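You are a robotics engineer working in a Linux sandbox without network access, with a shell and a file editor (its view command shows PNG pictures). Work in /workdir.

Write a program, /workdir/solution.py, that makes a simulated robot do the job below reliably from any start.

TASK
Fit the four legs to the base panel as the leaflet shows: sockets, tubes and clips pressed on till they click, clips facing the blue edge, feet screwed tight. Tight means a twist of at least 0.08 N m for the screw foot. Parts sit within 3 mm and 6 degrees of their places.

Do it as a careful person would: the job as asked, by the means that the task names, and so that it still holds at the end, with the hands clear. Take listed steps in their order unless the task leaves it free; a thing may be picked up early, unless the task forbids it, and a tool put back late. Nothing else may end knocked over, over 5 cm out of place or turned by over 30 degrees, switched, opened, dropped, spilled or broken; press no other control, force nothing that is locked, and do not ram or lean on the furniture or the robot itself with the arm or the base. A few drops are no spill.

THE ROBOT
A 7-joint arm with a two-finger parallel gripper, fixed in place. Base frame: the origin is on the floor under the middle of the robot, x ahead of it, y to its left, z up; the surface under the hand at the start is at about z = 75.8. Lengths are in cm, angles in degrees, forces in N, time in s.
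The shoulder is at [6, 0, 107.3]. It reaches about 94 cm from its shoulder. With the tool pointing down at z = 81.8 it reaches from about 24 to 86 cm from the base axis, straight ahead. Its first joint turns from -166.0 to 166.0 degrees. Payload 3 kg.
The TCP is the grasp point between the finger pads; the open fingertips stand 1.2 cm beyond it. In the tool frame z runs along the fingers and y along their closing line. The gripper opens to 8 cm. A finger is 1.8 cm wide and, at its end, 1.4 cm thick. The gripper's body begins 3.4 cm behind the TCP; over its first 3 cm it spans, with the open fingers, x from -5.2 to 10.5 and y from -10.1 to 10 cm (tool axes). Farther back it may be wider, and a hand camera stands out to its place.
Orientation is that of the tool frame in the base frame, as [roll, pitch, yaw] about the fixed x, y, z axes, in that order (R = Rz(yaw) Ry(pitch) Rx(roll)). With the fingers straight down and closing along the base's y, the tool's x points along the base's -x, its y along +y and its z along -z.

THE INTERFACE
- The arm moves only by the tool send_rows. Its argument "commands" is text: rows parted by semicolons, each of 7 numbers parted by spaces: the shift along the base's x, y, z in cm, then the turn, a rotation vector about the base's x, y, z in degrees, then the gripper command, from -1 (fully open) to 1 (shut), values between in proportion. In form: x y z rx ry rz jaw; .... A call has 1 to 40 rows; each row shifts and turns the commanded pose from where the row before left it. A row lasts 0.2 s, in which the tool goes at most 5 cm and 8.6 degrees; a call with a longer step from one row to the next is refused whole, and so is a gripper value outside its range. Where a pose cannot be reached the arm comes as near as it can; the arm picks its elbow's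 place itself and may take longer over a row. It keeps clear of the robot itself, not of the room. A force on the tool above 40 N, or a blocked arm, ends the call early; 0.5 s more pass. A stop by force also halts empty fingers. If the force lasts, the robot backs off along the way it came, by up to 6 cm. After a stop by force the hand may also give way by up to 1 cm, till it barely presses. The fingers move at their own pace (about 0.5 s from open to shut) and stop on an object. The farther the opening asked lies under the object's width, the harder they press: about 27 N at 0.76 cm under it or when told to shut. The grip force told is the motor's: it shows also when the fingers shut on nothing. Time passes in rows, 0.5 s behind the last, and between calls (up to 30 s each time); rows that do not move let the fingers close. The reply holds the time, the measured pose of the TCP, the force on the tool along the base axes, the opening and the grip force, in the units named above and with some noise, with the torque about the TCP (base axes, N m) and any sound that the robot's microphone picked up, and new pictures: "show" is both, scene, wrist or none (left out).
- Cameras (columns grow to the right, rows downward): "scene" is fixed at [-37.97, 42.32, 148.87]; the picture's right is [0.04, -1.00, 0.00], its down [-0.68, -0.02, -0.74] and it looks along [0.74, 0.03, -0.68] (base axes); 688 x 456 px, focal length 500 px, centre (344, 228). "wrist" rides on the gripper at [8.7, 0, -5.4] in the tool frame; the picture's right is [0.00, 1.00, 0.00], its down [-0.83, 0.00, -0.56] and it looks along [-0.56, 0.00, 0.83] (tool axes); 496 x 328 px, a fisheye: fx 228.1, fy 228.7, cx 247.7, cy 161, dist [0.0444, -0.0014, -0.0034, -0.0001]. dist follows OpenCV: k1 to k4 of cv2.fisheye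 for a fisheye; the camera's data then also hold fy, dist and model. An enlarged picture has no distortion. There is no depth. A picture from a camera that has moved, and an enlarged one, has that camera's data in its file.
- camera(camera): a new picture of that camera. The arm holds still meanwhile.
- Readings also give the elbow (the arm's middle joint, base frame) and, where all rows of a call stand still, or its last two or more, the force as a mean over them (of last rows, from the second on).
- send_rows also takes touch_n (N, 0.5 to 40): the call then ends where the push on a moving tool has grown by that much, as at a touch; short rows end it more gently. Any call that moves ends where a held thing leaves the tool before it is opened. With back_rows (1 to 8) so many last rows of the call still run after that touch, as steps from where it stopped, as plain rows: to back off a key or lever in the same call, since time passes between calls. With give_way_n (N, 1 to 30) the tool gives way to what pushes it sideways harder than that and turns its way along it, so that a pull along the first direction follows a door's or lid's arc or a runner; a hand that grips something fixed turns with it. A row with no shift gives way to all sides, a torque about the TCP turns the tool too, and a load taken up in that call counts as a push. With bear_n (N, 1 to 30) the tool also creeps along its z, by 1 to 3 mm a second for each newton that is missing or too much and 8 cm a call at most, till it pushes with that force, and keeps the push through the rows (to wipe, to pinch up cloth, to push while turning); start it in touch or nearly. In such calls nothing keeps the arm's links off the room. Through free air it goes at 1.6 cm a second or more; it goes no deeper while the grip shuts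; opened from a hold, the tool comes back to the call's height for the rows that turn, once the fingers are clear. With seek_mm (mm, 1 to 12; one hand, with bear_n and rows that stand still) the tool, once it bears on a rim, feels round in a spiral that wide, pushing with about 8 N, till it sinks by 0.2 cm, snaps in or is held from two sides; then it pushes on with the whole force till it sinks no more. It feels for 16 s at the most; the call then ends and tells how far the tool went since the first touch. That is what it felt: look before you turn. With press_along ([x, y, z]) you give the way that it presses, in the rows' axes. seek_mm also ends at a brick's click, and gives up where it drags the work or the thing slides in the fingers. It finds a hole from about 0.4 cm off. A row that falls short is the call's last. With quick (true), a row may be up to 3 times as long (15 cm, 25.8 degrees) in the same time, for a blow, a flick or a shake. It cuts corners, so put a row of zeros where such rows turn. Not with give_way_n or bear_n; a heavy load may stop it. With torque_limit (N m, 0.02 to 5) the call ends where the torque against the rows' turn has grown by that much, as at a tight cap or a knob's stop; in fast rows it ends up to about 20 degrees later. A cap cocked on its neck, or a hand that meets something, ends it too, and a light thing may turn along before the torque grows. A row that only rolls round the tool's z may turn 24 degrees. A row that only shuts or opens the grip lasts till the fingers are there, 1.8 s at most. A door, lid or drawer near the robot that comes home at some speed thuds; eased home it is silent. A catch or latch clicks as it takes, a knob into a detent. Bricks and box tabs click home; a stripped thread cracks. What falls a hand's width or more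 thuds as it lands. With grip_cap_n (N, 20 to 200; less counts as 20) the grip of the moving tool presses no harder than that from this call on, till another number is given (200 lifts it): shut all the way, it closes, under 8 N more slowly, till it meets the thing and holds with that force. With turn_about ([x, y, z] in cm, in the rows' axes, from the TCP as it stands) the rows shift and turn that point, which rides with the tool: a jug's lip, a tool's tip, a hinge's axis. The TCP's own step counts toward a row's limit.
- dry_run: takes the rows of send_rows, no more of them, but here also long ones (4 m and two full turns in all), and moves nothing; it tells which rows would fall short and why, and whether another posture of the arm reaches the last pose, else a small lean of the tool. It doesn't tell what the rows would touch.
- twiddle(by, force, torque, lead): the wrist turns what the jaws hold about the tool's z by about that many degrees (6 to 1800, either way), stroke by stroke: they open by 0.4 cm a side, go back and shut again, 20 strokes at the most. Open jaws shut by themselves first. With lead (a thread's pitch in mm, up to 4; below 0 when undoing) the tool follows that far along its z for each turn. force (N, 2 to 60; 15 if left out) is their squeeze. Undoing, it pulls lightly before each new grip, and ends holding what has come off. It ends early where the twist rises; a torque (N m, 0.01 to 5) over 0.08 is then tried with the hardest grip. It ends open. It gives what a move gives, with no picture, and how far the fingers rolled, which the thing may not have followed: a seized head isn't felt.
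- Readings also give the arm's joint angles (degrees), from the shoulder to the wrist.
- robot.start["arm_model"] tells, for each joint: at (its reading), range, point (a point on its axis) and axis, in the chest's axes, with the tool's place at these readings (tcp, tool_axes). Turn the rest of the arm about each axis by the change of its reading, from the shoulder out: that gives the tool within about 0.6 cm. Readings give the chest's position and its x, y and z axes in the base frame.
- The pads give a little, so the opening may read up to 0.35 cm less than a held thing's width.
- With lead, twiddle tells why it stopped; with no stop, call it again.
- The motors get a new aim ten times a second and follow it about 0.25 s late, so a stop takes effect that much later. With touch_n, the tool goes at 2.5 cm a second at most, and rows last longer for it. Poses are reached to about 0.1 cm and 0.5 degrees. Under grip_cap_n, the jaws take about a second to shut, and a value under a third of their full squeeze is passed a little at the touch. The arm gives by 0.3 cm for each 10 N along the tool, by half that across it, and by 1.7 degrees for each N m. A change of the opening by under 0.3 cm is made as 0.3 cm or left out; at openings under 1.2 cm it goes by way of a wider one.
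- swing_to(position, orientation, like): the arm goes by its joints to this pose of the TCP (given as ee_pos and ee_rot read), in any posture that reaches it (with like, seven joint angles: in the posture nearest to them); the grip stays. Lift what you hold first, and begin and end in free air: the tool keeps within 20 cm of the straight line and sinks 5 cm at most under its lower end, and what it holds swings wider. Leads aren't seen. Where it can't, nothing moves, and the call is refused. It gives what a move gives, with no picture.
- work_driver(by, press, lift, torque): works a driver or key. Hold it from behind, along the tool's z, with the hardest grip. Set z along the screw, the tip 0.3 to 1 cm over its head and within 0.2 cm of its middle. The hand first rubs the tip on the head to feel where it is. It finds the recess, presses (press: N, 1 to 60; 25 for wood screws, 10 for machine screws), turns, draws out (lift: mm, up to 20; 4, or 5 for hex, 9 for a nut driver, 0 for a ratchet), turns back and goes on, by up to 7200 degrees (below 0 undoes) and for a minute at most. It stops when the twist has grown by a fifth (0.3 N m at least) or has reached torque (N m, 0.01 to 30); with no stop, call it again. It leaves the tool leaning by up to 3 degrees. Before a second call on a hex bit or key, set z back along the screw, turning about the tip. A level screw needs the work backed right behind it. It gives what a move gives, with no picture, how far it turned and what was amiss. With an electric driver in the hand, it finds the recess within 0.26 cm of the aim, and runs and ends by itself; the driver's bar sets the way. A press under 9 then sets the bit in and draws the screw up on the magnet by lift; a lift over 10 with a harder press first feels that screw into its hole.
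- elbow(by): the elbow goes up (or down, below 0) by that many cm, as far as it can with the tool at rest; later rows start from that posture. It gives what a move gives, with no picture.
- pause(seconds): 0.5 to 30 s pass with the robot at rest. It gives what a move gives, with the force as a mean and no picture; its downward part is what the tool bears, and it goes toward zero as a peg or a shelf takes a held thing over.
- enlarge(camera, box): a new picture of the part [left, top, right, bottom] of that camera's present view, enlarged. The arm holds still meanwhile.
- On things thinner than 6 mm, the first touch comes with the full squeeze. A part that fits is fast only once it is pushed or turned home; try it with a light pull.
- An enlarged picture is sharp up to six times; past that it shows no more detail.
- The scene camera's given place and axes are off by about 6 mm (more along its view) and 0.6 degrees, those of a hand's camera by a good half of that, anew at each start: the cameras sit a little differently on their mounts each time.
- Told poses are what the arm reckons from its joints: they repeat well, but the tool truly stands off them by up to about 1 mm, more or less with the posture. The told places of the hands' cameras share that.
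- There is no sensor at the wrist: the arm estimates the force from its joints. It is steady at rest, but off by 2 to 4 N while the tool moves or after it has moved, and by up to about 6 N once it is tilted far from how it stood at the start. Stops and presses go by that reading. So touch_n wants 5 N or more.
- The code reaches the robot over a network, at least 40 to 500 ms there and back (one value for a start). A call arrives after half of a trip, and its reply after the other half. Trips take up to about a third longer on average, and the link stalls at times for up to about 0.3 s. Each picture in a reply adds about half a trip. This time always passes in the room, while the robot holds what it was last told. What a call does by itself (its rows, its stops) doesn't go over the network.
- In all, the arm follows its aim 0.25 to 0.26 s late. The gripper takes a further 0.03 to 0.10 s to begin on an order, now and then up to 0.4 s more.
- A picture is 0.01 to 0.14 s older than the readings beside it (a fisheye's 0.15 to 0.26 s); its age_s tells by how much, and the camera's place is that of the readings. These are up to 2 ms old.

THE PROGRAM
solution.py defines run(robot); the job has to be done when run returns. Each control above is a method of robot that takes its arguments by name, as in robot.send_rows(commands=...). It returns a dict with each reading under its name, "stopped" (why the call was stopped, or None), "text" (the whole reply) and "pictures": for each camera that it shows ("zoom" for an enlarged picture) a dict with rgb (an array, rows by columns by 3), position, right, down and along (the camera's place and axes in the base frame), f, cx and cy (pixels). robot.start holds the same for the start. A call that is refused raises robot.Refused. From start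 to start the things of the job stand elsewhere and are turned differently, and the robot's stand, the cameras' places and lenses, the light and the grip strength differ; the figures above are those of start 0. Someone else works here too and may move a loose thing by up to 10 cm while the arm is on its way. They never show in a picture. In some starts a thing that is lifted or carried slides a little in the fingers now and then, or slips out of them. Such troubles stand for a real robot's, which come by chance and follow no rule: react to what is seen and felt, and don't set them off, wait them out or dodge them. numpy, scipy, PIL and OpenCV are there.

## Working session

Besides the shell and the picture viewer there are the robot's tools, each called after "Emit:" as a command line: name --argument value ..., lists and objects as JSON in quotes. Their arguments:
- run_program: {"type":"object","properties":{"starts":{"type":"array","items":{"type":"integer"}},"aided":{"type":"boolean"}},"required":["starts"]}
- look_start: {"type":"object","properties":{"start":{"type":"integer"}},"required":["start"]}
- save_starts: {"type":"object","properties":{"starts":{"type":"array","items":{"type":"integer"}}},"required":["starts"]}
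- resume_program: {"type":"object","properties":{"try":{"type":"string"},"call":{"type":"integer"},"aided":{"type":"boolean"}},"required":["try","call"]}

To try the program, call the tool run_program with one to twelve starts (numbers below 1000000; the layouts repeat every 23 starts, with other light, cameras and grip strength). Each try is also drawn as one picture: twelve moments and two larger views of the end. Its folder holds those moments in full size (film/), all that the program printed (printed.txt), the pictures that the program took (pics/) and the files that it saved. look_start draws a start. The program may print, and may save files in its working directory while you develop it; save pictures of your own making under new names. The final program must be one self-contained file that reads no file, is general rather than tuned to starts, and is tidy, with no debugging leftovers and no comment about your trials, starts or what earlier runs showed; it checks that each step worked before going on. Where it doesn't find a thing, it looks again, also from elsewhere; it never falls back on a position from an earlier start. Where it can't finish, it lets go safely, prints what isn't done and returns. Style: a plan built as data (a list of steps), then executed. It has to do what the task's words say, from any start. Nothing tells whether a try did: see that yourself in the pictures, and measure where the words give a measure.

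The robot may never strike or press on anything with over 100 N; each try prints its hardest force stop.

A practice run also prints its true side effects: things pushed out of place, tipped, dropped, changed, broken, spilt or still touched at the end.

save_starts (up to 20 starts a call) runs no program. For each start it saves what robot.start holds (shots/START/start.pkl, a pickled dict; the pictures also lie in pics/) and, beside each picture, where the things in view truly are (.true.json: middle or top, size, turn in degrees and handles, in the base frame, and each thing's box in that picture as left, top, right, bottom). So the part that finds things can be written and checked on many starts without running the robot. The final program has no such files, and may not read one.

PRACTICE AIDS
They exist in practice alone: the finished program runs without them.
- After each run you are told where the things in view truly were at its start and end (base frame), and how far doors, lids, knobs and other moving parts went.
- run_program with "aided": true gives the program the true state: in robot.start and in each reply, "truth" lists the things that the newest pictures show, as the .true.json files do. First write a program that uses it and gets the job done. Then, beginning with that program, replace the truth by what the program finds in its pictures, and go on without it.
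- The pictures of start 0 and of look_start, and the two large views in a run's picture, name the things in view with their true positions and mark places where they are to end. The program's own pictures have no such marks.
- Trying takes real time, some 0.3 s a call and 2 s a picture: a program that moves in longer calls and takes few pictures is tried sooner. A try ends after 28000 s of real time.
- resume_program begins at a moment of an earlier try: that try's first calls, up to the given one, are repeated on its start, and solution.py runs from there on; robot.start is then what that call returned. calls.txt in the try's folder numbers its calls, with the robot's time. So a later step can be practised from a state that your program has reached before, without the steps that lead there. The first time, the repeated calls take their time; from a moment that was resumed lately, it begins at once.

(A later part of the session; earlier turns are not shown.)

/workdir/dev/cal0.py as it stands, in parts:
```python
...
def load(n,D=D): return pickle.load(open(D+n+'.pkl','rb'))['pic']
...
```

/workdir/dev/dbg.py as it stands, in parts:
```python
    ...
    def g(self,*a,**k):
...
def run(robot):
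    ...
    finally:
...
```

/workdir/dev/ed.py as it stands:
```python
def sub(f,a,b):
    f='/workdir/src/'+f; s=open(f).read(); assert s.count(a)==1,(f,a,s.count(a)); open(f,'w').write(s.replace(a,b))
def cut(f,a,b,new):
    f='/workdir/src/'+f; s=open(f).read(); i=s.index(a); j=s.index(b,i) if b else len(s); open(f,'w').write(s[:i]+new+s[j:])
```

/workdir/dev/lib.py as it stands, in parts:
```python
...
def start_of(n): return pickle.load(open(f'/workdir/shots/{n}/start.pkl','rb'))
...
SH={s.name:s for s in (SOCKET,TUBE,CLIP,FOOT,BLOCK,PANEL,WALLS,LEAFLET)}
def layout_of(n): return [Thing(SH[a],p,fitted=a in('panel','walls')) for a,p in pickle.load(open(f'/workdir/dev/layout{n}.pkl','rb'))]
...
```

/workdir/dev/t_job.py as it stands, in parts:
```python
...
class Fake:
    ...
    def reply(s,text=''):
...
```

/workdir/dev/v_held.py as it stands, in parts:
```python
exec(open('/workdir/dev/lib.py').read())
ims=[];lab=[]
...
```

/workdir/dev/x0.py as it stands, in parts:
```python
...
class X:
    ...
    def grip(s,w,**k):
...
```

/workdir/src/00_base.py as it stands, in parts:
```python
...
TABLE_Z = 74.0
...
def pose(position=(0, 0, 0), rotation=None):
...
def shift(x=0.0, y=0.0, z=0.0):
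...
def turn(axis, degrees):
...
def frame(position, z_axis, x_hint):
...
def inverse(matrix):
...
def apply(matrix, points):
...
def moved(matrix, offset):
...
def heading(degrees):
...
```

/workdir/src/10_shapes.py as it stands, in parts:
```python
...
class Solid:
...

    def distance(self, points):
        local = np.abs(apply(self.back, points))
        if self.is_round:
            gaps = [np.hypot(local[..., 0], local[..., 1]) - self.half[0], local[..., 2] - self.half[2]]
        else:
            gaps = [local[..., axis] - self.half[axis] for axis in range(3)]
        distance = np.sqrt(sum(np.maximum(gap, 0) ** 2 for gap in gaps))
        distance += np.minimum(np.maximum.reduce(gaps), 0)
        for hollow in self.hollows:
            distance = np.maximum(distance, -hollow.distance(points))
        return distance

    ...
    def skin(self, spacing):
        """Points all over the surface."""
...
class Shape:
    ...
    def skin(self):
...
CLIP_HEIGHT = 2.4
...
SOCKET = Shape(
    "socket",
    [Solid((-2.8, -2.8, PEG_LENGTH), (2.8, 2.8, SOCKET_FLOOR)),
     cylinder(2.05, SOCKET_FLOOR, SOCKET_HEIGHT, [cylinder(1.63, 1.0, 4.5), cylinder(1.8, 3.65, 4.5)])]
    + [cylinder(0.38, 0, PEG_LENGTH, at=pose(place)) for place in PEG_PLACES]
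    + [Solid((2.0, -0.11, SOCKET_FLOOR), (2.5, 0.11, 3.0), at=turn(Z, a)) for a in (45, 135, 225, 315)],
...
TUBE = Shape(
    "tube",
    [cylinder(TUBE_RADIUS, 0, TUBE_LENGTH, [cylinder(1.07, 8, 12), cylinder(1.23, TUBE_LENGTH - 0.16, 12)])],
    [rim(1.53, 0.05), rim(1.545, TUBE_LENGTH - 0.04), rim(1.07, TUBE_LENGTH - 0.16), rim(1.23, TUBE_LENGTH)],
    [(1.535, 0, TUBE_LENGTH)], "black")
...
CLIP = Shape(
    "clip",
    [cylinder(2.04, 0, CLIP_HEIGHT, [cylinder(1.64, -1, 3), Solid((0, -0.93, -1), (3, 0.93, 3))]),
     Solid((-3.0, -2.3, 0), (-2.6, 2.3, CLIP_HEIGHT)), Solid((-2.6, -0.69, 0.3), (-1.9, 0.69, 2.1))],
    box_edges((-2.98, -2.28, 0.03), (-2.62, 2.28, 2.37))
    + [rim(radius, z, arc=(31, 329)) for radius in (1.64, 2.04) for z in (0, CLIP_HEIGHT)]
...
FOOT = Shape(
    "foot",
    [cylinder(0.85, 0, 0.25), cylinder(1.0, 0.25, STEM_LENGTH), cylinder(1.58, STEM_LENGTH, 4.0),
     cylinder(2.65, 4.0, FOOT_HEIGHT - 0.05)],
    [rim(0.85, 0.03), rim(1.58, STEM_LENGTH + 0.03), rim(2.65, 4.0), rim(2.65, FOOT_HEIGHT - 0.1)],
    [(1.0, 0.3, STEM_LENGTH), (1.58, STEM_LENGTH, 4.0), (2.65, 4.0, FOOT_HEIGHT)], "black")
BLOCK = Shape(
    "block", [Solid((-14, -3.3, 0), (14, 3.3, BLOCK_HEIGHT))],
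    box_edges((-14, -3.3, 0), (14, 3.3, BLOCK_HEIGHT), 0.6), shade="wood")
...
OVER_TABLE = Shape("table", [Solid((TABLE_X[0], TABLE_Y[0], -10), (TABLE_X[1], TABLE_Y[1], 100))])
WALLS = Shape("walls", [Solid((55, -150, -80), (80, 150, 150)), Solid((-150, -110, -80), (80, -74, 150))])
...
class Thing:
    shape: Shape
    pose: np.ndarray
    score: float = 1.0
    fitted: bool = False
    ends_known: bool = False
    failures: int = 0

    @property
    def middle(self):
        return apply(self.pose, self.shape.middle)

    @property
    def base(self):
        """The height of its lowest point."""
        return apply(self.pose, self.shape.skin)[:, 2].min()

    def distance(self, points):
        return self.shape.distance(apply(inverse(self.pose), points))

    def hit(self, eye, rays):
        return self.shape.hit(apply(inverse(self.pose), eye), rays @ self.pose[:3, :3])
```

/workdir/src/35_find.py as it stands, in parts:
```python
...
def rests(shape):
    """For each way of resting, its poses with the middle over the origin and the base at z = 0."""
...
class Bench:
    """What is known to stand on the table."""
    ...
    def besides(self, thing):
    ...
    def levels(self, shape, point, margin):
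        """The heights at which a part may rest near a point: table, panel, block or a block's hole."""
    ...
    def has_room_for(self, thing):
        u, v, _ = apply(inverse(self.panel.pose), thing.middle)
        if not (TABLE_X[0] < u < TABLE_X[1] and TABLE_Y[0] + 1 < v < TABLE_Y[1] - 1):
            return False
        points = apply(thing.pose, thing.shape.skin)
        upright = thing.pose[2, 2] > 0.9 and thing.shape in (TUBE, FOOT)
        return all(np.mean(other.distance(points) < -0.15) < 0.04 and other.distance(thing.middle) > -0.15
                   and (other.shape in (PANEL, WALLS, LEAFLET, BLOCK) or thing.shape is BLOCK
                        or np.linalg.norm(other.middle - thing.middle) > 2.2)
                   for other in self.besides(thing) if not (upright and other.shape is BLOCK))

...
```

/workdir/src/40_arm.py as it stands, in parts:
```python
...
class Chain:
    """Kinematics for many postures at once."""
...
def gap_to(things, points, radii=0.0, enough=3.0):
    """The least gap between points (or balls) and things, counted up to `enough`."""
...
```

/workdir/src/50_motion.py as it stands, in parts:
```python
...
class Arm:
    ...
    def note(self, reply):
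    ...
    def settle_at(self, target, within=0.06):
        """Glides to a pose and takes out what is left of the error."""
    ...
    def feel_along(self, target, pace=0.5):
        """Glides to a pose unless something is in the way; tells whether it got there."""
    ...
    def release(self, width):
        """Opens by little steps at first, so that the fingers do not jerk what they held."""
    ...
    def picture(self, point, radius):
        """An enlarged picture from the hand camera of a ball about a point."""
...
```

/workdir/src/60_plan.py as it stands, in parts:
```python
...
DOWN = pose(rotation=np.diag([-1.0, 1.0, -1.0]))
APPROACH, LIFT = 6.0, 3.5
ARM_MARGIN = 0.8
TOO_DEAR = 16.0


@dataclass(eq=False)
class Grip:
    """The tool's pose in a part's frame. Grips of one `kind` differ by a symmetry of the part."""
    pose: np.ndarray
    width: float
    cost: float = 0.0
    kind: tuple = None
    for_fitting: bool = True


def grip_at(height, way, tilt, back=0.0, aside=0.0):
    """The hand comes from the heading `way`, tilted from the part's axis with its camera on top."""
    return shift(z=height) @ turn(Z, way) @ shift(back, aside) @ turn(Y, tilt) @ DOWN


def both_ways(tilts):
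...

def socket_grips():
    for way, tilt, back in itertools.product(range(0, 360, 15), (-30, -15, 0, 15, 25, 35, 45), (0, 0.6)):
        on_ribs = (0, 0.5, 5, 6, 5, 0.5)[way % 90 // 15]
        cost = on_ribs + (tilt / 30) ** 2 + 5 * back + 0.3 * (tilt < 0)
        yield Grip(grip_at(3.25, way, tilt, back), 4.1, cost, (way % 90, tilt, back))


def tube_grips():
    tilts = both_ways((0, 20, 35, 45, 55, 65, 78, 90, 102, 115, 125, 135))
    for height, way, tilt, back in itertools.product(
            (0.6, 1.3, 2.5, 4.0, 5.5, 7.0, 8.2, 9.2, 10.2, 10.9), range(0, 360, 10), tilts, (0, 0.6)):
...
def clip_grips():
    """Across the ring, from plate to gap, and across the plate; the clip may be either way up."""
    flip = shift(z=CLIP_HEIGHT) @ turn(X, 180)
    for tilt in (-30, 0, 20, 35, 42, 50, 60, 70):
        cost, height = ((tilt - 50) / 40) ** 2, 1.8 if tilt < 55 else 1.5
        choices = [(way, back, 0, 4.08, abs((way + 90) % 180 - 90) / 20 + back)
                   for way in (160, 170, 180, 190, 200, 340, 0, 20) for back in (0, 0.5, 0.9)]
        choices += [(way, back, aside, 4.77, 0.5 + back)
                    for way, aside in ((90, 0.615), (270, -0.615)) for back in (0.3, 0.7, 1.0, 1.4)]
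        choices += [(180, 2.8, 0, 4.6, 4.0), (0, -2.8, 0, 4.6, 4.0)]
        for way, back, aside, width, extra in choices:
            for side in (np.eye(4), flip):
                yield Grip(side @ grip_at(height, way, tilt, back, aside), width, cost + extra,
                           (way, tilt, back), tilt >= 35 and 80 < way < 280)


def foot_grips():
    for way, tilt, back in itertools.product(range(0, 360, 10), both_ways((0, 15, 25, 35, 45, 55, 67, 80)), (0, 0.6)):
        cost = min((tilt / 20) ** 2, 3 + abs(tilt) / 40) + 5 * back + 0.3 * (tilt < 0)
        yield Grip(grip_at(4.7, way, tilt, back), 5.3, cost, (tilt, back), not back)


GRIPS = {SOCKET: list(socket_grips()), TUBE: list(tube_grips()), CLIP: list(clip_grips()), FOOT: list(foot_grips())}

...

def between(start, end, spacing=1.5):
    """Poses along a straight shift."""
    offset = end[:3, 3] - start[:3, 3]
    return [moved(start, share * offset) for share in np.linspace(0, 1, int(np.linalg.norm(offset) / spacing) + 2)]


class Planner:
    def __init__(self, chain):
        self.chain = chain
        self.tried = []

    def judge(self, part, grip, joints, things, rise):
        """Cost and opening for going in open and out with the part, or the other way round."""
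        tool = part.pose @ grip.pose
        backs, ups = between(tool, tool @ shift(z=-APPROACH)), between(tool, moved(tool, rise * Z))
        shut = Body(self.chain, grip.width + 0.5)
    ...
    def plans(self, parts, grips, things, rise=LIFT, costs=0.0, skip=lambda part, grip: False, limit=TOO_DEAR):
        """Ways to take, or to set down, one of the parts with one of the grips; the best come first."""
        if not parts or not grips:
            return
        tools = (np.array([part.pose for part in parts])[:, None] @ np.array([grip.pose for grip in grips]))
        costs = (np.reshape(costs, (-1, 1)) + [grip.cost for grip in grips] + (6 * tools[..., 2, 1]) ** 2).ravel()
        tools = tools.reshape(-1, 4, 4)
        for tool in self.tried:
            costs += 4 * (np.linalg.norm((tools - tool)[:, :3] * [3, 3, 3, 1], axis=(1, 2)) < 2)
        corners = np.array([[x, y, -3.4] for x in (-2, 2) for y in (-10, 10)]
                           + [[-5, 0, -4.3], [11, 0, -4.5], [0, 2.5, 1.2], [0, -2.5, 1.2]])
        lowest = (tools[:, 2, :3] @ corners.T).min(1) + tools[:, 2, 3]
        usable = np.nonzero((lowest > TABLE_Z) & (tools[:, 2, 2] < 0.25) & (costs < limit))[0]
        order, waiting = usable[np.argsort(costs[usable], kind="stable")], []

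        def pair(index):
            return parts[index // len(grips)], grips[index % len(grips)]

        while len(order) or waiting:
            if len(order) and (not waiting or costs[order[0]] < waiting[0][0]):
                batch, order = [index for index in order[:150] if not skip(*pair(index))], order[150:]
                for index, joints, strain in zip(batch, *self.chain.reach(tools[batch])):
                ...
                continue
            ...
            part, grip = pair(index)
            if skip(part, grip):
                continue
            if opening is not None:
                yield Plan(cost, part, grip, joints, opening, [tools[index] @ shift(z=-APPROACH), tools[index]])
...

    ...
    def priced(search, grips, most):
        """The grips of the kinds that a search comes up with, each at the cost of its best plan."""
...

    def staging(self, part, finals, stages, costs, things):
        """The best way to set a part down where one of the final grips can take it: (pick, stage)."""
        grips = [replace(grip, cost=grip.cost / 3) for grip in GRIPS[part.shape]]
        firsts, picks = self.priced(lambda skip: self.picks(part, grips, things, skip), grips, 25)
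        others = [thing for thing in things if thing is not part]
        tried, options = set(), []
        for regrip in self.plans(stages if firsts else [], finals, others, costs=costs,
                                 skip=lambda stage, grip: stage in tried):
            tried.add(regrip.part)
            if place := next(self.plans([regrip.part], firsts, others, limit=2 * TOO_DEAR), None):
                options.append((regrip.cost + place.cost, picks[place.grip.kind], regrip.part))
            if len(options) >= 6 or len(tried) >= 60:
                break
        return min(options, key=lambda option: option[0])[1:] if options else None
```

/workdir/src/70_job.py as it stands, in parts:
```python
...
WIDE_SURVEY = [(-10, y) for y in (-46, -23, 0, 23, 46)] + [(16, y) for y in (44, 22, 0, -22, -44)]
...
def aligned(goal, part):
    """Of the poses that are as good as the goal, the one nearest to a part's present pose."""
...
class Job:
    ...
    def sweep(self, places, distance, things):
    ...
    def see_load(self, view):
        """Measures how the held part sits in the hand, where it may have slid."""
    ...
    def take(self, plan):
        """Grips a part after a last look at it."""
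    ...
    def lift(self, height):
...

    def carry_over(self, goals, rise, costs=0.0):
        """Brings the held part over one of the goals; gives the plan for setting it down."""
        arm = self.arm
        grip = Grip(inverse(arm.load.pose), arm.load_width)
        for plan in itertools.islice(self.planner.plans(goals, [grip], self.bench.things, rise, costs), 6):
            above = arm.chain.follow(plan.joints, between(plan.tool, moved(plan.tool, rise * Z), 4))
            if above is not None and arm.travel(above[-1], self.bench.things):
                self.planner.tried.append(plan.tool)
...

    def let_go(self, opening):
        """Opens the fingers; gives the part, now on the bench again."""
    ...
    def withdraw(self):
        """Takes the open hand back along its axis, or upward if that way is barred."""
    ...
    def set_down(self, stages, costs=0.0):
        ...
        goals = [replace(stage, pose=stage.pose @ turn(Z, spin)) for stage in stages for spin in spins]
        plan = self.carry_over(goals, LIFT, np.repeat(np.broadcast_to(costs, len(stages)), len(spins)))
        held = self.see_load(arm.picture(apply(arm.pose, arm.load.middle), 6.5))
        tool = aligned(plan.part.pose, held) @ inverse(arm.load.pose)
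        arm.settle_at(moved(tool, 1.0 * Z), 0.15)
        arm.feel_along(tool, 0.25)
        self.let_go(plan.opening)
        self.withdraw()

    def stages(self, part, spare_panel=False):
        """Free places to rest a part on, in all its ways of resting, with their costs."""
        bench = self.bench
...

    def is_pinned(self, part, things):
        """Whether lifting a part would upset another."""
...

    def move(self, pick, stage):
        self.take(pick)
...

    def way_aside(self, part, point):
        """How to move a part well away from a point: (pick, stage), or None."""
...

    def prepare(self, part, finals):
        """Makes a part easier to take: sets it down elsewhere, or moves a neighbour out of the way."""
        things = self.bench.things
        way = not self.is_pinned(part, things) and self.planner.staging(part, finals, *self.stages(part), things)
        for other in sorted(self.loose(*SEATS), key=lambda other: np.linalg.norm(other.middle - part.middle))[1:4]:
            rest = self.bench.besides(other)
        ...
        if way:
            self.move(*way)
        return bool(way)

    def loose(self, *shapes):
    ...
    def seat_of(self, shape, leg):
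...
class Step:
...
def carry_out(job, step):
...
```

View /tmp/m.png

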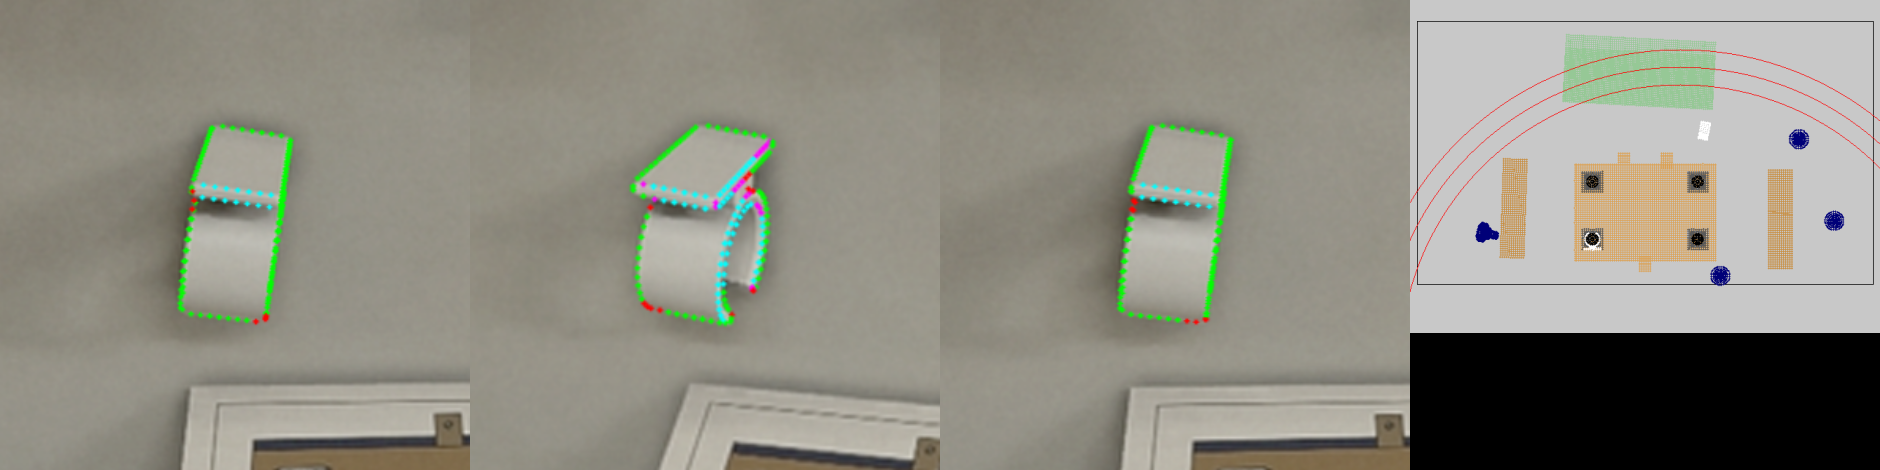

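```bash
cd /workdir; cat > /tmp/e.py <<'E'
exec(open('/workdir/dev/ed.py').read())
f='60_plan.py'
sub(f,'''TOO_DEAR = 16.0
''','''TOO_DEAR = 16.0
MAKESHIFT = 6.0
''')
sub(f,'''    """The tool's pose in a part's frame. Grips of one `kind` differ by a symmetry of the part."""
    pose: np.ndarray
    width: float
    cost: float = 0.0
    kind: tuple = None
    for_fitting: bool = True
''','''    """The tool's pose in a part's frame. Grips of one `kind` differ by a symmetry of the part."""
    pose: np.ndarray
    width: float
    cost: float = 0.0
    kind: tuple = None
    for_fitting: bool = True
    tip: float = 0.0

    def releases(self):
        """The grip as it is, and as it will be once a part that is let go aslant has tipped into place."""
        return [replace(self, pose=self.pose @ turn(Y, tip), cost=self.cost + abs(tip) / 4, tip=tip)
                for tip in (0, 13, -13, 26, -26)]
''')
sub(f,'''def socket_grips():
''','''def socket_grips():
    """On the collar; for one that has fallen over also from aside, and across the plate."""
''')
sub(f,'''        yield Grip(grip_at(3.25, way, tilt, back), 4.1, cost, (way % 90, tilt, back))
''','''        yield Grip(grip_at(3.25, way, tilt, back), 4.1, cost, (way % 90, tilt, back))
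    for way, tilt in itertools.product(range(0, 360, 90), range(-180, 180, 10)):
        yield Grip(grip_at(1.3, way, tilt), 5.6, MAKESHIFT, ("plate", tilt), False)
        if 45 < abs(tilt) < 125:
            yield Grip(grip_at(3.1, way, tilt), 4.1, MAKESHIFT, ("collar", tilt), False)
''')
sub(f,'''    """Across the ring, from plate to gap, and across the plate; the clip may be either way up."""
    flip = shift(z=CLIP_HEIGHT) @ turn(X, 180)
    for tilt in (-30, 0, 20, 35, 42, 50, 60, 70):
''','''    """Across the ring, from plate to gap, across the plate, and by the faces; it may be either way up."""
    flip = shift(z=CLIP_HEIGHT) @ turn(X, 180)
    for place, way, side in itertools.product((70, 110, 150, 180, 210, 250, 290), range(0, 360, 20), (90, -90)):
        at = shift(z=CLIP_HEIGHT / 2) @ pose(1.85 * heading(place)) @ turn(Z, way) @ turn(Y, 90) @ turn(Z, side)
        yield Grip(at @ DOWN, CLIP_HEIGHT, MAKESHIFT, ("faces", place, way, side), False)
    for tilt in (-75, -60, -45, -30, 0, 20, 35, 42, 50, 60, 70, 85):
''')
sub(f,'''        cost, height = ((tilt - 50) / 40) ** 2, 1.8 if tilt < 55 else 1.5
''','''        cost, height = min(((tilt - 50) / 40) ** 2, MAKESHIFT), 1.8 if abs(tilt) < 55 else 1.5
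''')
sub(f,'''def foot_grips():
''','''def foot_grips():
    """On the disc; for one that lies on its disc also on the stem."""
''')
sub(f,'''        yield Grip(grip_at(4.7, way, tilt, back), 5.3, cost, (tilt, back), not back)
''','''        yield Grip(grip_at(4.7, way, tilt, back), 5.3, cost, (tilt, back), not back)
    for way, tilt in itertools.product(range(0, 360, 10), both_ways((105, 112, 120, 130, 150, 180))):
        yield Grip(grip_at(1.2, way, tilt), 2.0, MAKESHIFT, ("stem", tilt), False)
''')
sub(f,'''class Planner:
''','''def within_sense(tools):
    """Which tool poses keep the hand off the table and do not point upward."""
    corners = np.array([[x, y, -3.4] for x in (-2, 2) for y in (-10, 10)]
                       + [[-5, 0, -4.3], [11, 0, -4.5], [0, 2.5, 1.2], [0, -2.5, 1.2]])
    return ((tools[:, 2, :3] @ corners.T).min(1) + tools[:, 2, 3] > TABLE_Z) & (tools[:, 2, 2] < 0.25)


class Planner:
''')
cut(f,'''        corners = np.array([[x, y, -3.4] for x in (-2, 2) for y in (-10, 10)]
                           + [[-5, 0, -4.3], [11, 0, -4.5], [0, 2.5, 1.2], [0, -2.5, 1.2]])
        lowest''','''        order, waiting''','''        usable = np.nonzero(within_sense(tools) & (costs < limit))[0]
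''')
sub(f,'''            if skip(part, grip):
                continue
''','''            if skip(part, grip) or grip.tip and part.stands_tall:
                continue
''')
cut(f,'''    def staging(self''',None,'''    def staging(self, part, finals, stages, costs, things):
        """The best way to set a part down where one of the final grips can take it: (pick, stage)."""
        grips = [replace(grip, cost=grip.cost / 3) for grip in GRIPS[part.shape]]
        firsts, picks = self.priced(lambda skip: self.picks(part, grips, things, skip), grips, 60)
        firsts = [release for grip in firsts for release in grip.releases()]
        poses = np.array([grip.pose for grip in firsts]).reshape(-1, 4, 4)
        costs = np.where([within_sense(stage.pose @ poses).any() for stage in stages], costs, np.inf)
        others = [thing for thing in things if thing is not part]
        tried, options = set(), []
        for regrip in self.plans(stages, finals, others, costs=costs, skip=lambda stage, grip: stage in tried,
                                 limit=1.5 * TOO_DEAR):
            tried.add(regrip.part)
            if place := next(self.plans([regrip.part], firsts, others, limit=2 * TOO_DEAR), None):
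                options.append((regrip.cost + place.cost, picks[place.grip.kind], regrip.part))
            if len(options) >= 6 or len(tried) >= 80:
                break
        return min(options, key=lambda option: option[0])[1:] if options else None

    def feeding_grips(self, finals, stages, costs, things):
        """The grips with which a part can be set down where one of the final grips can take it."""
        served = {}
        for plan in self.plans(stages, finals, things, costs=costs, skip=lambda stage, grip: stage in served):
            served[plan.part] = plan.cost
            if len(served) >= 12:
                break
        grips = [replace(grip, cost=grip.cost / 3) for grip in GRIPS[stages[0].shape]] if served else []
        releases = [release for grip in grips for release in grip.releases()]
        return self.priced(lambda skip: self.plans(list(served), releases, things, skip=skip), grips, 150)[0]
''')
f='10_shapes.py'
sub(f,'''    def distance(self, points):
        return self.shape.distance(apply(inverse(self.pose), points))
''','''    @property
    def stands_tall(self):
        return self.shape in (TUBE, FOOT) and self.pose[2, 2] > 0.9

    def distance(self, points):
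        return self.shape.distance(apply(inverse(self.pose), points))
''')
f='35_find.py'
sub(f,'''        upright = thing.pose[2, 2] > 0.9 and thing.shape in (TUBE, FOOT)
''','')
sub(f,"if not (upright and other.shape is BLOCK))","if not (thing.stands_tall and other.shape is BLOCK))")
f='70_job.py'
sub(f,'''        grip = Grip(inverse(arm.load.pose), arm.load_width)
        for plan in itertools.islice(self.planner.plans(goals, [grip], self.bench.things, rise, costs), 6):
''','''        grip = Grip(inverse(arm.load.pose), arm.load_width)
        grips = grip.releases() if may_tip else [grip]
        for plan in itertools.islice(self.planner.plans(goals, grips, self.bench.things, rise, costs, limit=2 * TOO_DEAR), 6):
''')
sub(f,"def carry_over(self, goals, rise, costs=0.0):","def carry_over(self, goals, rise, costs=0.0, may_tip=False):")
cut(f,'''        plan = self.carry_over(goals, LIFT, np.repeat''','''    def stages(''','''        plan = self.carry_over(goals, LIFT, np.repeat(np.broadcast_to(costs, len(stages)), len(spins)), True)
        held = self.see_load(arm.picture(apply(arm.pose, arm.load.middle), 6.5))
        settled = turn(Y, -plan.grip.tip) @ arm.load.pose
        rest = replace(held, pose=aligned(plan.part.pose, replace(held, pose=arm.pose @ settled)))
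        tool = rest.pose @ inverse(settled)
        points = apply(tool @ arm.load.pose, held.shape.skin)
        lowest = points[:, 2].argmin()
        tool = moved(tool, np.append(apply(rest.pose, held.shape.skin[lowest])[:2], rest.base) - points[lowest])
        arm.settle_at(moved(tool, 1.0 * Z), 0.15)
        arm.feel_along(tool, 0.25)
        self.let_go(plan.opening).pose = rest.pose
        self.withdraw()

''')
sub(f,'''        way = not self.is_pinned(part, things) and self.planner.staging(part, finals, *self.stages(part), things)
''','''        way = not self.is_pinned(part, things) and self.way_to_grips(part, finals)
''')
sub(f,'''    def prepare(self, part, finals):
''','''    def way_to_grips(self, part, finals):
        """The first of one or two moves after which a final grip can take a part: (pick, stage), or None."""
        planner, things = self.planner, self.bench.things
        stages, costs = self.stages(part)
        return planner.staging(part, finals, stages, costs, things) or planner.staging(
            part, planner.feeding_grips(finals, stages, costs, self.bench.besides(part)), stages, costs, things)

    def prepare(self, part, finals):
''')
E
python /tmp/e.py
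cat > dev/t_odd.py <<'E'
# one odd-resting part at a time on the kinematic stand-in; usage: t_odd.py shape rest case..
import sys
ARGS=sys.argv[1:]; sys.argv=['x','plain']
exec(open('/workdir/dev/t_job.py').read())
shape=SH[ARGS[0]]; way=int(ARGS[1])
for case in map(int,ARGS[2:]):
    n=case%100; rng=np.random.default_rng(case); RT=[]; t0=time.time()
    rob=Fake(n); job=rob.job=Job(rob); job.shoving=False; job.now=''; job.notes=[]; job.takes=0; job.arm.note(rob.reply())
    things=layout_of(n); b=Bench(things[0].pose); b.things+=things[2:]; job.arm.table=Thing(OVER_TABLE,things[0].pose)
    job.bench=b; job.sweep(WIDE_SURVEY[-1:],36,b.things); rob.worst=(9,"")
    order=[(s,l) for s,ls in ((SOCKET,range(4)),(TUBE,range(4)),(CLIP,(2,3)),(FOOT,range(4))) for l in ls]
    last=max(i for i,(s,l) in enumerate(order) if s is shape)
    for s,l in order[:last]:
        p=job.loose(s)[rng.integers(len(job.loose(s)))]; p.pose=job.seat_of(s,l).pose; p.fitted=True; job.legs[l][s]=p
    part=job.loose(shape)[0]; home=part.middle; seat=job.seat_of(*order[last]).middle
    others=[t for t in b.things if t is not part and t.shape is not WALLS]
    while True:
        c=home+(seat-home)*rng.uniform(0,1)+np.append(rng.normal(size=2)*6,0); lv=b.levels(shape,c,-0.5)
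        if not lv: continue
        t=replace(part,pose=moved(turn(Z,rng.uniform(0,360))@rests(shape)[way][0][0],np.append(c[:2],lv[-1] if len(lv)<3 else lv[1])))
        pts=apply(t.pose,shape.skin); u,v,_=apply(inverse(things[0].pose),t.middle)
        if -18<u<40 and abs(v)<60 and np.hypot(*(t.middle-job.arm.chain.shoulder)[:2])<88 and gap_to(others,pts)>-0.05: break
    part.pose=t.pose; part.ends_known=False; p0=t.pose
    print=lambda *a:(job.notes.append(' '.join(map(str,a)).split(': ')[-1]),V and builtins.print(*a))
    ok=carry_out(job,Step('x',Job.fit_part,order[last],2))
    if not ok: pickle.dump([(t.shape.name,t.pose,t.fitted) for t in b.things],open('/tmp/odd_%s_%d_%d.pkl'%(shape.name,way,case),'wb'))
    builtins.print(shape.name,way,case,'ok' if ok else 'FAIL','%ds'%(time.time()-t0),'takes',job.takes,'at %.0f %.0f z%.0f r%.0f'%(u,v,t.base,np.hypot(*(t.middle-job.arm.chain.shoulder)[:2])),'room %.1f'%gap_to(others,pts[pts[:,2]>t.base+1.5],enough=9),rob.worst if rob.worst[0]<0.05 else '',job.notes or '',flush=True)
E
export OMP_NUM_THREADS=1; (V=1 timeout 500 python dev/t_odd.py socket 1 0 1 2 > /tmp/o1.txt 2>&1 &) ; V=1 timeout 500 python dev/t_odd.py foot 1 0 1 2 > /tmp/o2.txt 2>&1; sleep 20; cat /tmp/o1.txt /tmp/o2.txt
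```

```text
  take socket [48.77 60.5  75.95] ('plate', -150) 3.3
  take socket [52.28 38.18 78.34] ('collar', 70) 2.4
  take socket [46.62 32.53 77.74] (0, 0, 0) 0.2
socket 1 0 ok 28s takes 3 at 17 18 z74 r74 room 1.0  
  take socket [ 45.14 -18.36  77.75] ('plate', -130) 2.1
  take socket [54.   -0.05 78.2 ] ('collar', 70) 2.5
  take socket [54.   -0.05 77.6 ] (0, 0, 0) 0.4
socket 1 1 ok 28s takes 3 at -5 -18 z76 r43 room 1.9  
  take socket [34.75 29.66 77.75] ('plate', -130) 2.2
  take socket [45.24 38.23 78.35] ('collar', 70) 2.4
  take socket [39.58 32.57 77.75] (0, 0, 0) 0.2
socket 1 2 ok 31s takes 3 at -9 1 z76 r41 room 1.5  
x: no foot can be gripped
x: no foot can be gripped
foot 1 0 FAIL 17s takes 0 at 1 -12 z76 r59 room 1.6  ['no foot can be gripped', 'no foot can be gripped']
x: no foot can be gripped
x: no foot can be gripped
foot 1 1 FAIL 45s takes 0 at -17 -21 z74 r34 room 1.9  ['no foot can be gripped', 'no foot can be gripped']
x: no foot can be gripped
x: no foot can be gripped
foot 1 2 FAIL 52s takes 0 at -5 8 z76 r46 room 1.6  ['no foot can be gripped', 'no foot can be gripped']
```

```bash
cd /workdir; cat > /tmp/a.py <<'E'
exec(open('/workdir/dev/lib.py').read())
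n=2; ch=Chain(start_of(n)); pl=Planner(ch)
th=[Thing(SH[a],p,fitted=k) for a,p,k in pickle.load(open('/tmp/odd_foot_1_%d.pkl'%n,'rb'))]
part=[t for t in th if t.shape is FOOT and not t.fitted][0]
grips=[replace(g,cost=g.cost/3) for g in GRIPS[FOOT]]
for ths in (th,th[:2]):
    f,p=pl.priced(lambda skip: pl.picks(part,grips,ths,skip),grips,60)
    print({k:round(v.cost,1) for k,v in p.items()})
stage=replace(part,pose=moved(rests(FOOT)[2][0][0],apply(th[0].pose,(0,0,0))))
stages=[replace(stage,pose=moved(rests(FOOT)[2][0][i],apply(th[0].pose,(0,0,0)))) for i in range(0,36,3)]
rel=[r for g in grips if g.kind[0]=='stem' for r in g.releases()]
seen=set()
for p in pl.plans(stages,rel,th[:2],skip=lambda s,g:(g.kind,g.tip) in seen,limit=32):
    seen.add((p.grip.kind,p.grip.tip)); print(p.grip.kind,p.grip.tip,round(p.cost,1))
E
python /tmp/a.py
```

```text
{('stem', -112): np.float64(2.5), ('stem', -180): np.float64(5.3), ('stem', 180): np.float64(5.3)}
{('stem', -180): np.float64(2.0), ('stem', 180): np.float64(2.0), ('stem', -112): np.float64(2.5)}
```

```bash
cd /workdir; cat > /tmp/e.py <<'E'
exec(open('/workdir/dev/ed.py').read())
f='60_plan.py'
cut(f,'''    tip: float = 0.0
''','''

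def grip_at''','')
sub(f,"if skip(part, grip) or grip.tip and part.stands_tall:","if skip(part, grip):")
sub(f,"grip_at(1.2, way, tilt), 2.0","grip_at(0.95, way, tilt), 2.0")
sub(f,'''def within_sense(''','''def releases(stage):
    """Poses, with costs, in which a part may be let go: at rest on its stage, or aslant so that it tips into place."""
    parts, costs, rest = [stage], [0.0], apply(stage.pose, stage.shape.skin)
    for axis, tip in itertools.product((X, Y), (13, -13, 26, -26)):
        if abs(stage.pose[2, :3] @ axis) < 0.1 and not stage.stands_tall:
            aslant = stage.pose @ turn(axis, tip)
            points = apply(aslant, stage.shape.skin)
            lowest = points[:, 2].argmin()
            parts.append(replace(stage, pose=moved(aslant, np.append(rest[lowest, :2], stage.base) - points[lowest])))
            costs.append(abs(tip) / 4)
    return parts, costs


def within_sense(''')
cut(f,'''    def staging(self''',None,'''    def placings(self, stage, grips, things, skip=lambda part, grip: False):
        parts, costs = releases(stage)
        return self.plans(parts, grips, things, costs=costs, skip=skip, limit=2 * TOO_DEAR)

    def regrips(self, finals, stages, costs, things):
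        """The best way to take a part from each stage in turn."""
        served = set()
        for plan in self.plans(stages, finals, things, costs=costs, skip=lambda stage, grip: stage in served,
                               limit=1.5 * TOO_DEAR):
            served.add(plan.part)
            yield plan

    def staging(self, part, finals, stages, costs, things):
        """The best way to set a part down where one of the final grips can take it, or None."""
        grips = [replace(grip, cost=grip.cost / 3) for grip in GRIPS[part.shape]]
        firsts, picks = self.priced(lambda skip: self.picks(part, grips, things, skip), grips, 60)
        poses = np.reshape([grip.pose for grip in firsts], (-1, 4, 4))
        ways = [tuple(stage.pose[2].round(2)) for stage in stages]
        possible = {way: any(within_sense(release.pose @ poses).any() for release in releases(stage)[0])
                    for way, stage in dict(zip(ways, stages)).items()}
        costs = np.where([possible[way] for way in ways], costs, np.inf)
        others, moves = [thing for thing in things if thing is not part], []
        for regrip in itertools.islice(self.regrips(finals, stages, costs, others), 80):
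            if place := next(self.placings(regrip.part, firsts, others), None):
                moves.append(Move(regrip.cost + place.cost, picks[place.grip.kind], place.part, regrip.part))
            if len(moves) >= 6:
                break
        return min(moves, key=lambda move: move.cost, default=None)

    def feeding_grips(self, finals, stages, costs, things):
        """The grips with which a part can be set down where one of the final grips can take it."""
        served = [plan.part for plan in itertools.islice(self.regrips(finals, stages, costs, things), 12)]
        grips = [replace(grip, cost=grip.cost / 3) for grip in GRIPS[served[0].shape]] if served else []
        return self.priced(lambda skip: (plan for stage in served for plan in self.placings(stage, grips, things, skip)),
                           grips, 150)[0]
''')
sub(f,'''def between(start''','''@dataclass(eq=False)
class Move:
    """How a part is taken, the pose in which it is let go, and that in which it comes to rest."""
    cost: float
    pick: Plan
    release: Thing
    stage: Thing


def between(start''')
f='70_job.py'
sub(f,'''        grips = grip.releases() if may_tip else [grip]
        for plan in itertools.islice(self.planner.plans(goals, grips, self.bench.things, rise, costs, limit=2 * TOO_DEAR), 6):
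''','''        plans = self.planner.plans(goals, [grip], self.bench.things, rise, costs, limit=2 * TOO_DEAR)
        for plan in itertools.islice(plans, 6):
''')
sub(f,"def carry_over(self, goals, rise, costs=0.0, may_tip=False):","def carry_over(self, goals, rise, costs=0.0):")
cut(f,'''        plan = self.carry_over(goals, LIFT, np.repeat''','''    def stages(''','''        plan = self.carry_over(goals, LIFT, np.repeat(np.broadcast_to(costs, len(stages)), len(spins)))
        held = self.see_load(arm.picture(apply(arm.pose, arm.load.middle), 6.5))
        tool = aligned(plan.part.pose, held) @ inverse(arm.load.pose)
        arm.settle_at(moved(tool, 1.0 * Z), 0.15)
        arm.feel_along(tool, 0.25)
        part = self.let_go(plan.opening)
        self.withdraw()
        return part

''')
cut(f,'''    def move(self, pick, stage):''','''    def way_aside''','''    def move(self, way):
        self.take(way.pick)
        self.lift(LIFT)
        part = self.set_down([way.release])
        part.pose = way.stage.pose @ inverse(way.release.pose) @ part.pose

''')
s=open('/workdir/src/'+f).read().replace('self.move(*way)','self.move(way)').replace(': (pick, stage), or None.',', or None.'); open('/workdir/src/'+f,'w').write(s)
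E
python /tmp/e.py
export OMP_NUM_THREADS=1; (V=1 timeout 500 python dev/t_odd.py socket 1 0 1 2 > /tmp/o1.txt 2>&1 &) ; V=1 timeout 500 python dev/t_odd.py foot 1 0 1 2 > /tmp/o2.txt 2>&1; sleep 20; cat /tmp/o1.txt /tmp/o2.txt
```

```text
  take socket [48.77 60.5  75.95] ('plate', -150) 3.3
  take socket [52.28 38.18 78.34] ('collar', 70) 2.4
  take socket [46.62 32.53 77.74] (0, 0, 0) 0.2
socket 1 0 ok 33s takes 3 at 17 18 z74 r74 room 1.0  
  take foot [58.32 27.32 78.38] ('stem', -120) 2.5
  take foot [46.62 32.53 77.68] (-15, 0) 1.0
foot 1 0 ok 8s takes 2 at 1 -12 z76 r59 room 1.6  
  take foot [ 32.53 -21.37  76.58] ('stem', -105) 4.0
  take foot [ 36.94 -54.03  75.89] (-15, 0) 1.1
foot 1 1 ok 6s takes 2 at -17 -21 z74 r34 room 1.9  
  take foot [33.16 37.12 78.38] ('stem', -112) 2.3
  take foot [39.58 32.57 77.69] (-15, 0) 1.1
foot 1 2 ok 9s takes 2 at -5 8 z76 r46 room 1.6  
```

```bash
cd /workdir; sleep 30; cat /tmp/o1.txt; cat > /tmp/a.py <<'E'
import cProfile,pstats,sys
sys.argv=['x','socket','1','1']
cProfile.run(open('/workdir/dev/t_odd.py').read(),'/tmp/prof')
pstats.Stats('/tmp/prof').sort_stats('cumtime').print_stats(22)
E
OMP_NUM_THREADS=1 python /tmp/a.py | cut -c1-150
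```

```text
  take socket [48.77 60.5  75.95] ('plate', -150) 3.3
  take socket [52.28 38.18 78.34] ('collar', 70) 2.4
  take socket [46.62 32.53 77.74] (0, 0, 0) 0.2
socket 1 0 ok 33s takes 3 at 17 18 z74 r74 room 1.0  
  take socket [ 45.14 -18.36  77.75] ('plate', -130) 2.1
  take socket [54.   -0.05 78.2 ] ('collar', 70) 2.5
  take socket [54.   -0.05 77.6 ] (0, 0, 0) 0.4
socket 1 1 ok 33s takes 3 at -5 -18 z76 r43 room 1.9  
socket 1 1 ok 41s takes 3 at -5 -18 z76 r43 room 1.9  
Wed Dec 30 01:22:04 2026    /tmp/prof

         27766422 function calls (27673392 primitive calls) in 43.039 seconds

   Ordered by: cumulative time
   List reduced from 2736 to 22 due to restriction <22>

   ncalls  tottime  percall  cumtime  percall filename:lineno(function)
    544/1    0.048    0.000   43.052   43.052 {built-in method builtins.exec}
        1    0.000    0.000   41.303   41.303 <string>:2117(carry_out)
        1    0.000    0.000   41.303   41.303 <string>:2010(fit_part)
        1    0.000    0.000   40.989   40.989 <string>:1905(fetch)
      275    0.199    0.001   39.430    0.143 <string>:1493(plans)
        7    0.001    0.000   36.762    5.252 <string>:1550(priced)
31506/4239    0.019    0.000   34.358    0.008 {built-in method builtins.any}
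        4    0.000    0.000   34.353    8.588 <string>:1932(<genexpr>)
        2    0.000    0.000   34.353   17.176 <string>:1883(prepare)
        2    0.001    0.000   33.265   16.632 <string>:1876(way_to_grips)
        1    0.000    0.000   29.262   29.262 <string>:1594(feeding_grips)
       55    0.000    0.000   28.913    0.526 <string>:1598(<genexpr>)
    22750    0.181    0.000   24.437    0.001 <string>:1470(judge)
     2984    1.903    0.001   19.085    0.006 <string>:969(solve)
    28061    2.652    0.000   19.010    0.001 <string>:1022(gap_to)
      320    0.072    0.000   14.733    0.046 <string>:991(reach)
    56324    3.664    0.000   13.971    0.000 <string>:951(error_and_jacobian)
    36268    0.040    0.000   11.195    0.000 <string>:327(distance)
    36268    0.166    0.000   10.225    0.000 <string>:207(distance)
319236/270708    3.639    0.000    9.904    0.000 <string>:127(distance)
     2553    0.143    0.000    7.255    0.003 <string>:1050(hand_gap)
        3    0.000    0.000    6.390    2.130 <string>:1560(fitting_grips)
```

```bash
cd /workdir; export OMP_NUM_THREADS=1; 
(for a in "clip 1" "clip 2" "clip 3" "clip 0" "socket 2"; do python dev/t_odd.py $a 3 4 5 6 7 8 9 10 11 12; done > /tmp/o1.txt 2>&1 &) ; (for a in "foot 1" "foot 2" "tube 1" "tube 0" "socket 1"; do python dev/t_odd.py $a 3 4 5 6 7 8 9 10 11 12; done > /tmp/o2.txt 2>&1 &) ; sleep 575; cat /tmp/o1.txt /tmp/o2.txt | cut -c1-170
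```

```text
clip 1 3 ok 19s takes 3 at 17 -18 z74 r67 room 2.7  ['there is no way to set the part down']
clip 1 4 ok 14s takes 2 at 1 -30 z74 r56 room 3.8  
clip 1 5 ok 8s takes 2 at 23 -22 z74 r82 room 4.1  
clip 1 6 FAIL 18s takes 2 at -5 -10 z76 r43 room 1.6  ['there is no way to set the part down', 'there is no way to set the part down']
clip 1 7 ok 12s takes 2 at -11 -26 z74 r33 room 1.0  
clip 1 8 FAIL 20s takes 2 at 5 28 z74 r71 room 5.8  ['there is no way to set the part down', 'there is no way to set the part down']
clip 1 9 ok 9s takes 2 at -2 -5 z76 r42 room 1.6  
clip 1 10 ok 9s takes 2 at 8 -4 z76 r59 room 1.6  
clip 1 11 FAIL 15s takes 2 at 2 27 z74 r60 room 5.0  ['there is no way to set the part down', 'there is no way to set the part down']
clip 1 12 FAIL 14s takes 2 at -0 1 z76 r52 room 1.5  ['there is no way to set the part down', 'there is no way to set the part down']
clip 2 3 ok 16s takes 2 at 17 -18 z74 r67 room 2.7  
clip 2 4 FAIL 8s takes 2 at 1 -30 z74 r56 room 3.8  ['there is no way to set the part down', 'there is no way to set the part down']
clip 2 5 ok 4s takes 2 at 23 -22 z74 r82 room 4.0  ['there is no way to set the part down']
clip 2 6 ok 8s takes 2 at -5 -10 z76 r43 room 1.9  
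clip 2 7 FAIL 17s takes 2 at -11 -26 z74 r33 room 1.0  ['there is no way to set the part down', 'there is no way to set the part down']
clip 2 8 ok 8s takes 2 at 5 28 z74 r71 room 5.8  
clip 2 9 FAIL 13s takes 2 at -2 -5 z76 r42 room 2.0  ['there is no way to set the part down', 'there is no way to set the part down']
clip 2 10 FAIL 13s takes 2 at 8 -4 z76 r59 room 1.9  ['there is no way to set the part down', 'there is no way to set the part down']
clip 2 11 ok 10s takes 2 at 2 27 z74 r60 room 4.9  
clip 2 12 FAIL 14s takes 2 at -4 -15 z76 r48 room 0.7 (-0.05, 'rows ') ['there is no way to set the part down', 'there is no way to set the part down']
clip 3 3 ok 8s takes 3 at 17 -18 z74 r67 room 2.1  ['there is no way to set the part down']
clip 3 4 ok 1s takes 1 at -2 -22 z74 r49 room 1.3  
clip 3 5 ok 4s takes 2 at 23 -22 z74 r82 room 4.1  ['there is no way to set the part down']
clip 3 6 ok 8s takes 3 at -5 -10 z76 r43 room 0.8  ['there is no way to set the part down']
clip 3 7 ok 8s takes 2 at 4 -17 z76 r48 room 1.5  
clip 3 8 FAIL 3s takes 2 at 5 28 z74 r71 room 4.7  ['there is no way to set the part down', 'there is no way to set the part down']
clip 3 9 FAIL 7s takes 3 at -2 -5 z76 r42 room 1.6  ['there is no way to set the part down', 'there is no way to set the part down']
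clip 3 10 ok 2s takes 1 at 8 -4 z76 r59 room 1.5  
clip 3 11 FAIL 3s takes 2 at 2 27 z74 r60 room 4.5  ['there is no way to set the part down', 'there is no way to set the part down']
clip 3 12 ok 9s takes 2 at -0 1 z76 r52 room 1.5  
clip 0 3 ok 9s takes 2 at 17 -18 z74 r67 room 1.8  
clip 0 4 ok 1s takes 1 at -2 -22 z74 r49 room 0.0  
clip 0 5 ok 1s takes 1 at 23 -22 z74 r82 room 3.6  
clip 0 6 ok 10s takes 2 at -5 -10 z76 r43 room 0.8  
clip 0 7 FAIL 26s takes 0 at 4 -17 z76 r48 room 0.5  ['no clip can be gripped', 'no clip can be gripped']
clip 0 8 ok 10s takes 2 at 5 28 z74 r71 room 4.4  
clip 0 9 ok 1s takes 1 at -2 -5 z76 r42 room 1.8  
clip 0 10 ok 2s takes 1 at 8 -4 z76 r59 room 1.8  
clip 0 11 ok 11s takes 2 at 2 27 z74 r60 room 3.8  
clip 0 12 FAIL 19s takes 0 at -4 -15 z76 r48 room 0.1  ['no clip can be gripped', 'no clip can be gripped']
socket 2 3 ok 6s takes 2 at -7 -28 z74 r48 room 4.4  
socket 2 4 ok 7s takes 2 at -2 -11 z76 r46 room 1.5  
socket 2 5 ok 6s takes 2 at -9 0 z76 r46 room 1.1  
socket 2 6 ok 6s takes 2 at -3 -7 z76 r44 room 1.5  
socket 2 7 ok 6s takes 2 at -5 -4 z76 r42 room 1.5  
socket 2 8 ok 7s takes 2 at 6 25 z74 r71 room 2.2  
socket 2 9 ok 6s takes 2 at -2 -14 z76 r43 room 1.5  
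socket 2 10 ok 7s takes 2 at -7 -10 z76 r45 room 1.5  
socket 2 11 ok 5s takes 2 at -9 0 z76 r40 room 1.5  
socket 2 12 ok 8s takes 2 at -8 -26 z74 r46 room 0.1  
foot 1 3 ok 7s takes 2 at -17 8 z74 r34 room 1.6  
foot 1 4 ok 6s takes 2 at -3 -25 z74 r49 room 3.2  
foot 1 5 ok 9s takes 2 at -15 -23 z74 r47 room 1.8  
foot 1 6 ok 7s takes 2 at 25 -34 z74 r79 room 4.2  
foot 1 7 ok 9s takes 2 at -9 -3 z76 r39 room 1.6  
foot 1 8 ok 7s takes 2 at -3 -30 z74 r56 room 4.0  
foot 1 9 ok 8s takes 2 at -3 -16 z76 r41 room 1.4  
foot 1 10 ok 9s takes 2 at -10 -9 z76 r42 room 1.6  
foot 1 11 ok 6s takes 2 at -1 -28 z74 r53 room 5.8  
foot 1 12 ok 9s takes 2 at -7 -4 z76 r44 room 1.6  
foot 2 3 ok 7s takes 2 at -17 8 z74 r34 room 0.8  
foot 2 4 ok 2s takes 1 at -3 -25 z74 r49 room 1.2  
foot 2 5 ok 2s takes 1 at -15 -23 z74 r47 room 0.3  
foot 2 6 FAIL 10s takes 0 at 14 -22 z74 r64 room 0.2  ['no foot can be gripped', 'no foot can be gripped']
foot 2 7 ok 2s takes 1 at -9 -3 z76 r39 room 1.5  
foot 2 8 ok 2s takes 1 at -3 -30 z74 r56 room 2.7  
foot 2 9 ok 3s takes 1 at -3 -16 z76 r41 room 0.5  
foot 2 10 ok 2s takes 1 at -10 -9 z76 r42 room 1.5  
foot 2 11 ok 2s takes 1 at -1 -28 z74 r53 room 3.8  
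foot 2 12 ok 2s takes 1 at -7 -4 z76 r44 room 1.5  
tube 1 3 ok 6s takes 1 at -15 -31 z74 r42 room 2.1  
tube 1 4 ok 5s takes 1 at 3 38 z77 r61 room 1.5  
tube 1 5 ok 5s takes 1 at 14 25 z74 r74 room 0.3  
tube 1 6 ok 5s takes 1 at -10 -19 z76 r41 room 0.5  
tube 1 7 ok 37s takes 2 at 10 -7 z76 r56 room 0.7  
tube 1 8 ok 7s takes 1 at -1 27 z74 r66 room 2.3  
tube 1 9 ok 5s takes 1 at 5 -4 z76 r49 room 1.6  
tube 1 10 ok 28s takes 2 at 6 -26 z74 r63 room 2.4  
tube 1 11 ok 6s takes 1 at 21 22 z74 r75 room 2.3  
tube 1 12 ok 6s takes 1 at -3 -38 z77 r56 room 1.5  
tube 0 3 ok 6s takes 1 at -15 -31 z74 r42 room 2.9  
tube 0 4 ok 5s takes 1 at 6 50 z74 r71 room 2.3  
tube 0 5 ok 5s takes 1 at 14 25 z74 r74 room 3.6  
tube 0 6 ok 13s takes 1 at -3 -18 z76 r46 room 1.3  
tube 0 7 ok 7s takes 1 at 12 -13 z76 r56 room 0.2  
tube 0 8 ok 6s takes 1 at -1 27 z74 r66 room 5.7  
tube 0 9 ok 5s takes 1 at 5 -4 z76 r49 room 1.8  
tube 0 10 ok 6s takes 1 at 6 -26 z74 r63 room 4.5  
tube 0 11 ok 6s takes 1 at 21 22 z74 r75 room 4.4  
tube 0 12 ok 7s takes 1 at -3 -38 z77 r56 room 1.7  
socket 1 3 ok 36s takes 3 at -7 -28 z74 r48 room 3.4  
socket 1 4 ok 33s takes 3 at -2 -11 z76 r46 room 1.8  
socket 1 5 ok 32s takes 3 at 10 8 z76 r66 room 1.0  
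socket 1 6 ok 33s takes 3 at -3 -7 z76 r44 room 1.8  
socket 1 7 ok 34s takes 3 at -5 -4 z76 r42 room 1.8  
socket 1 8 ok 40s takes 3 at 6 25 z74 r71 room 1.3  
socket 1 9 ok 35s takes 3 at -2 -14 z76 r43 room 1.8  
```

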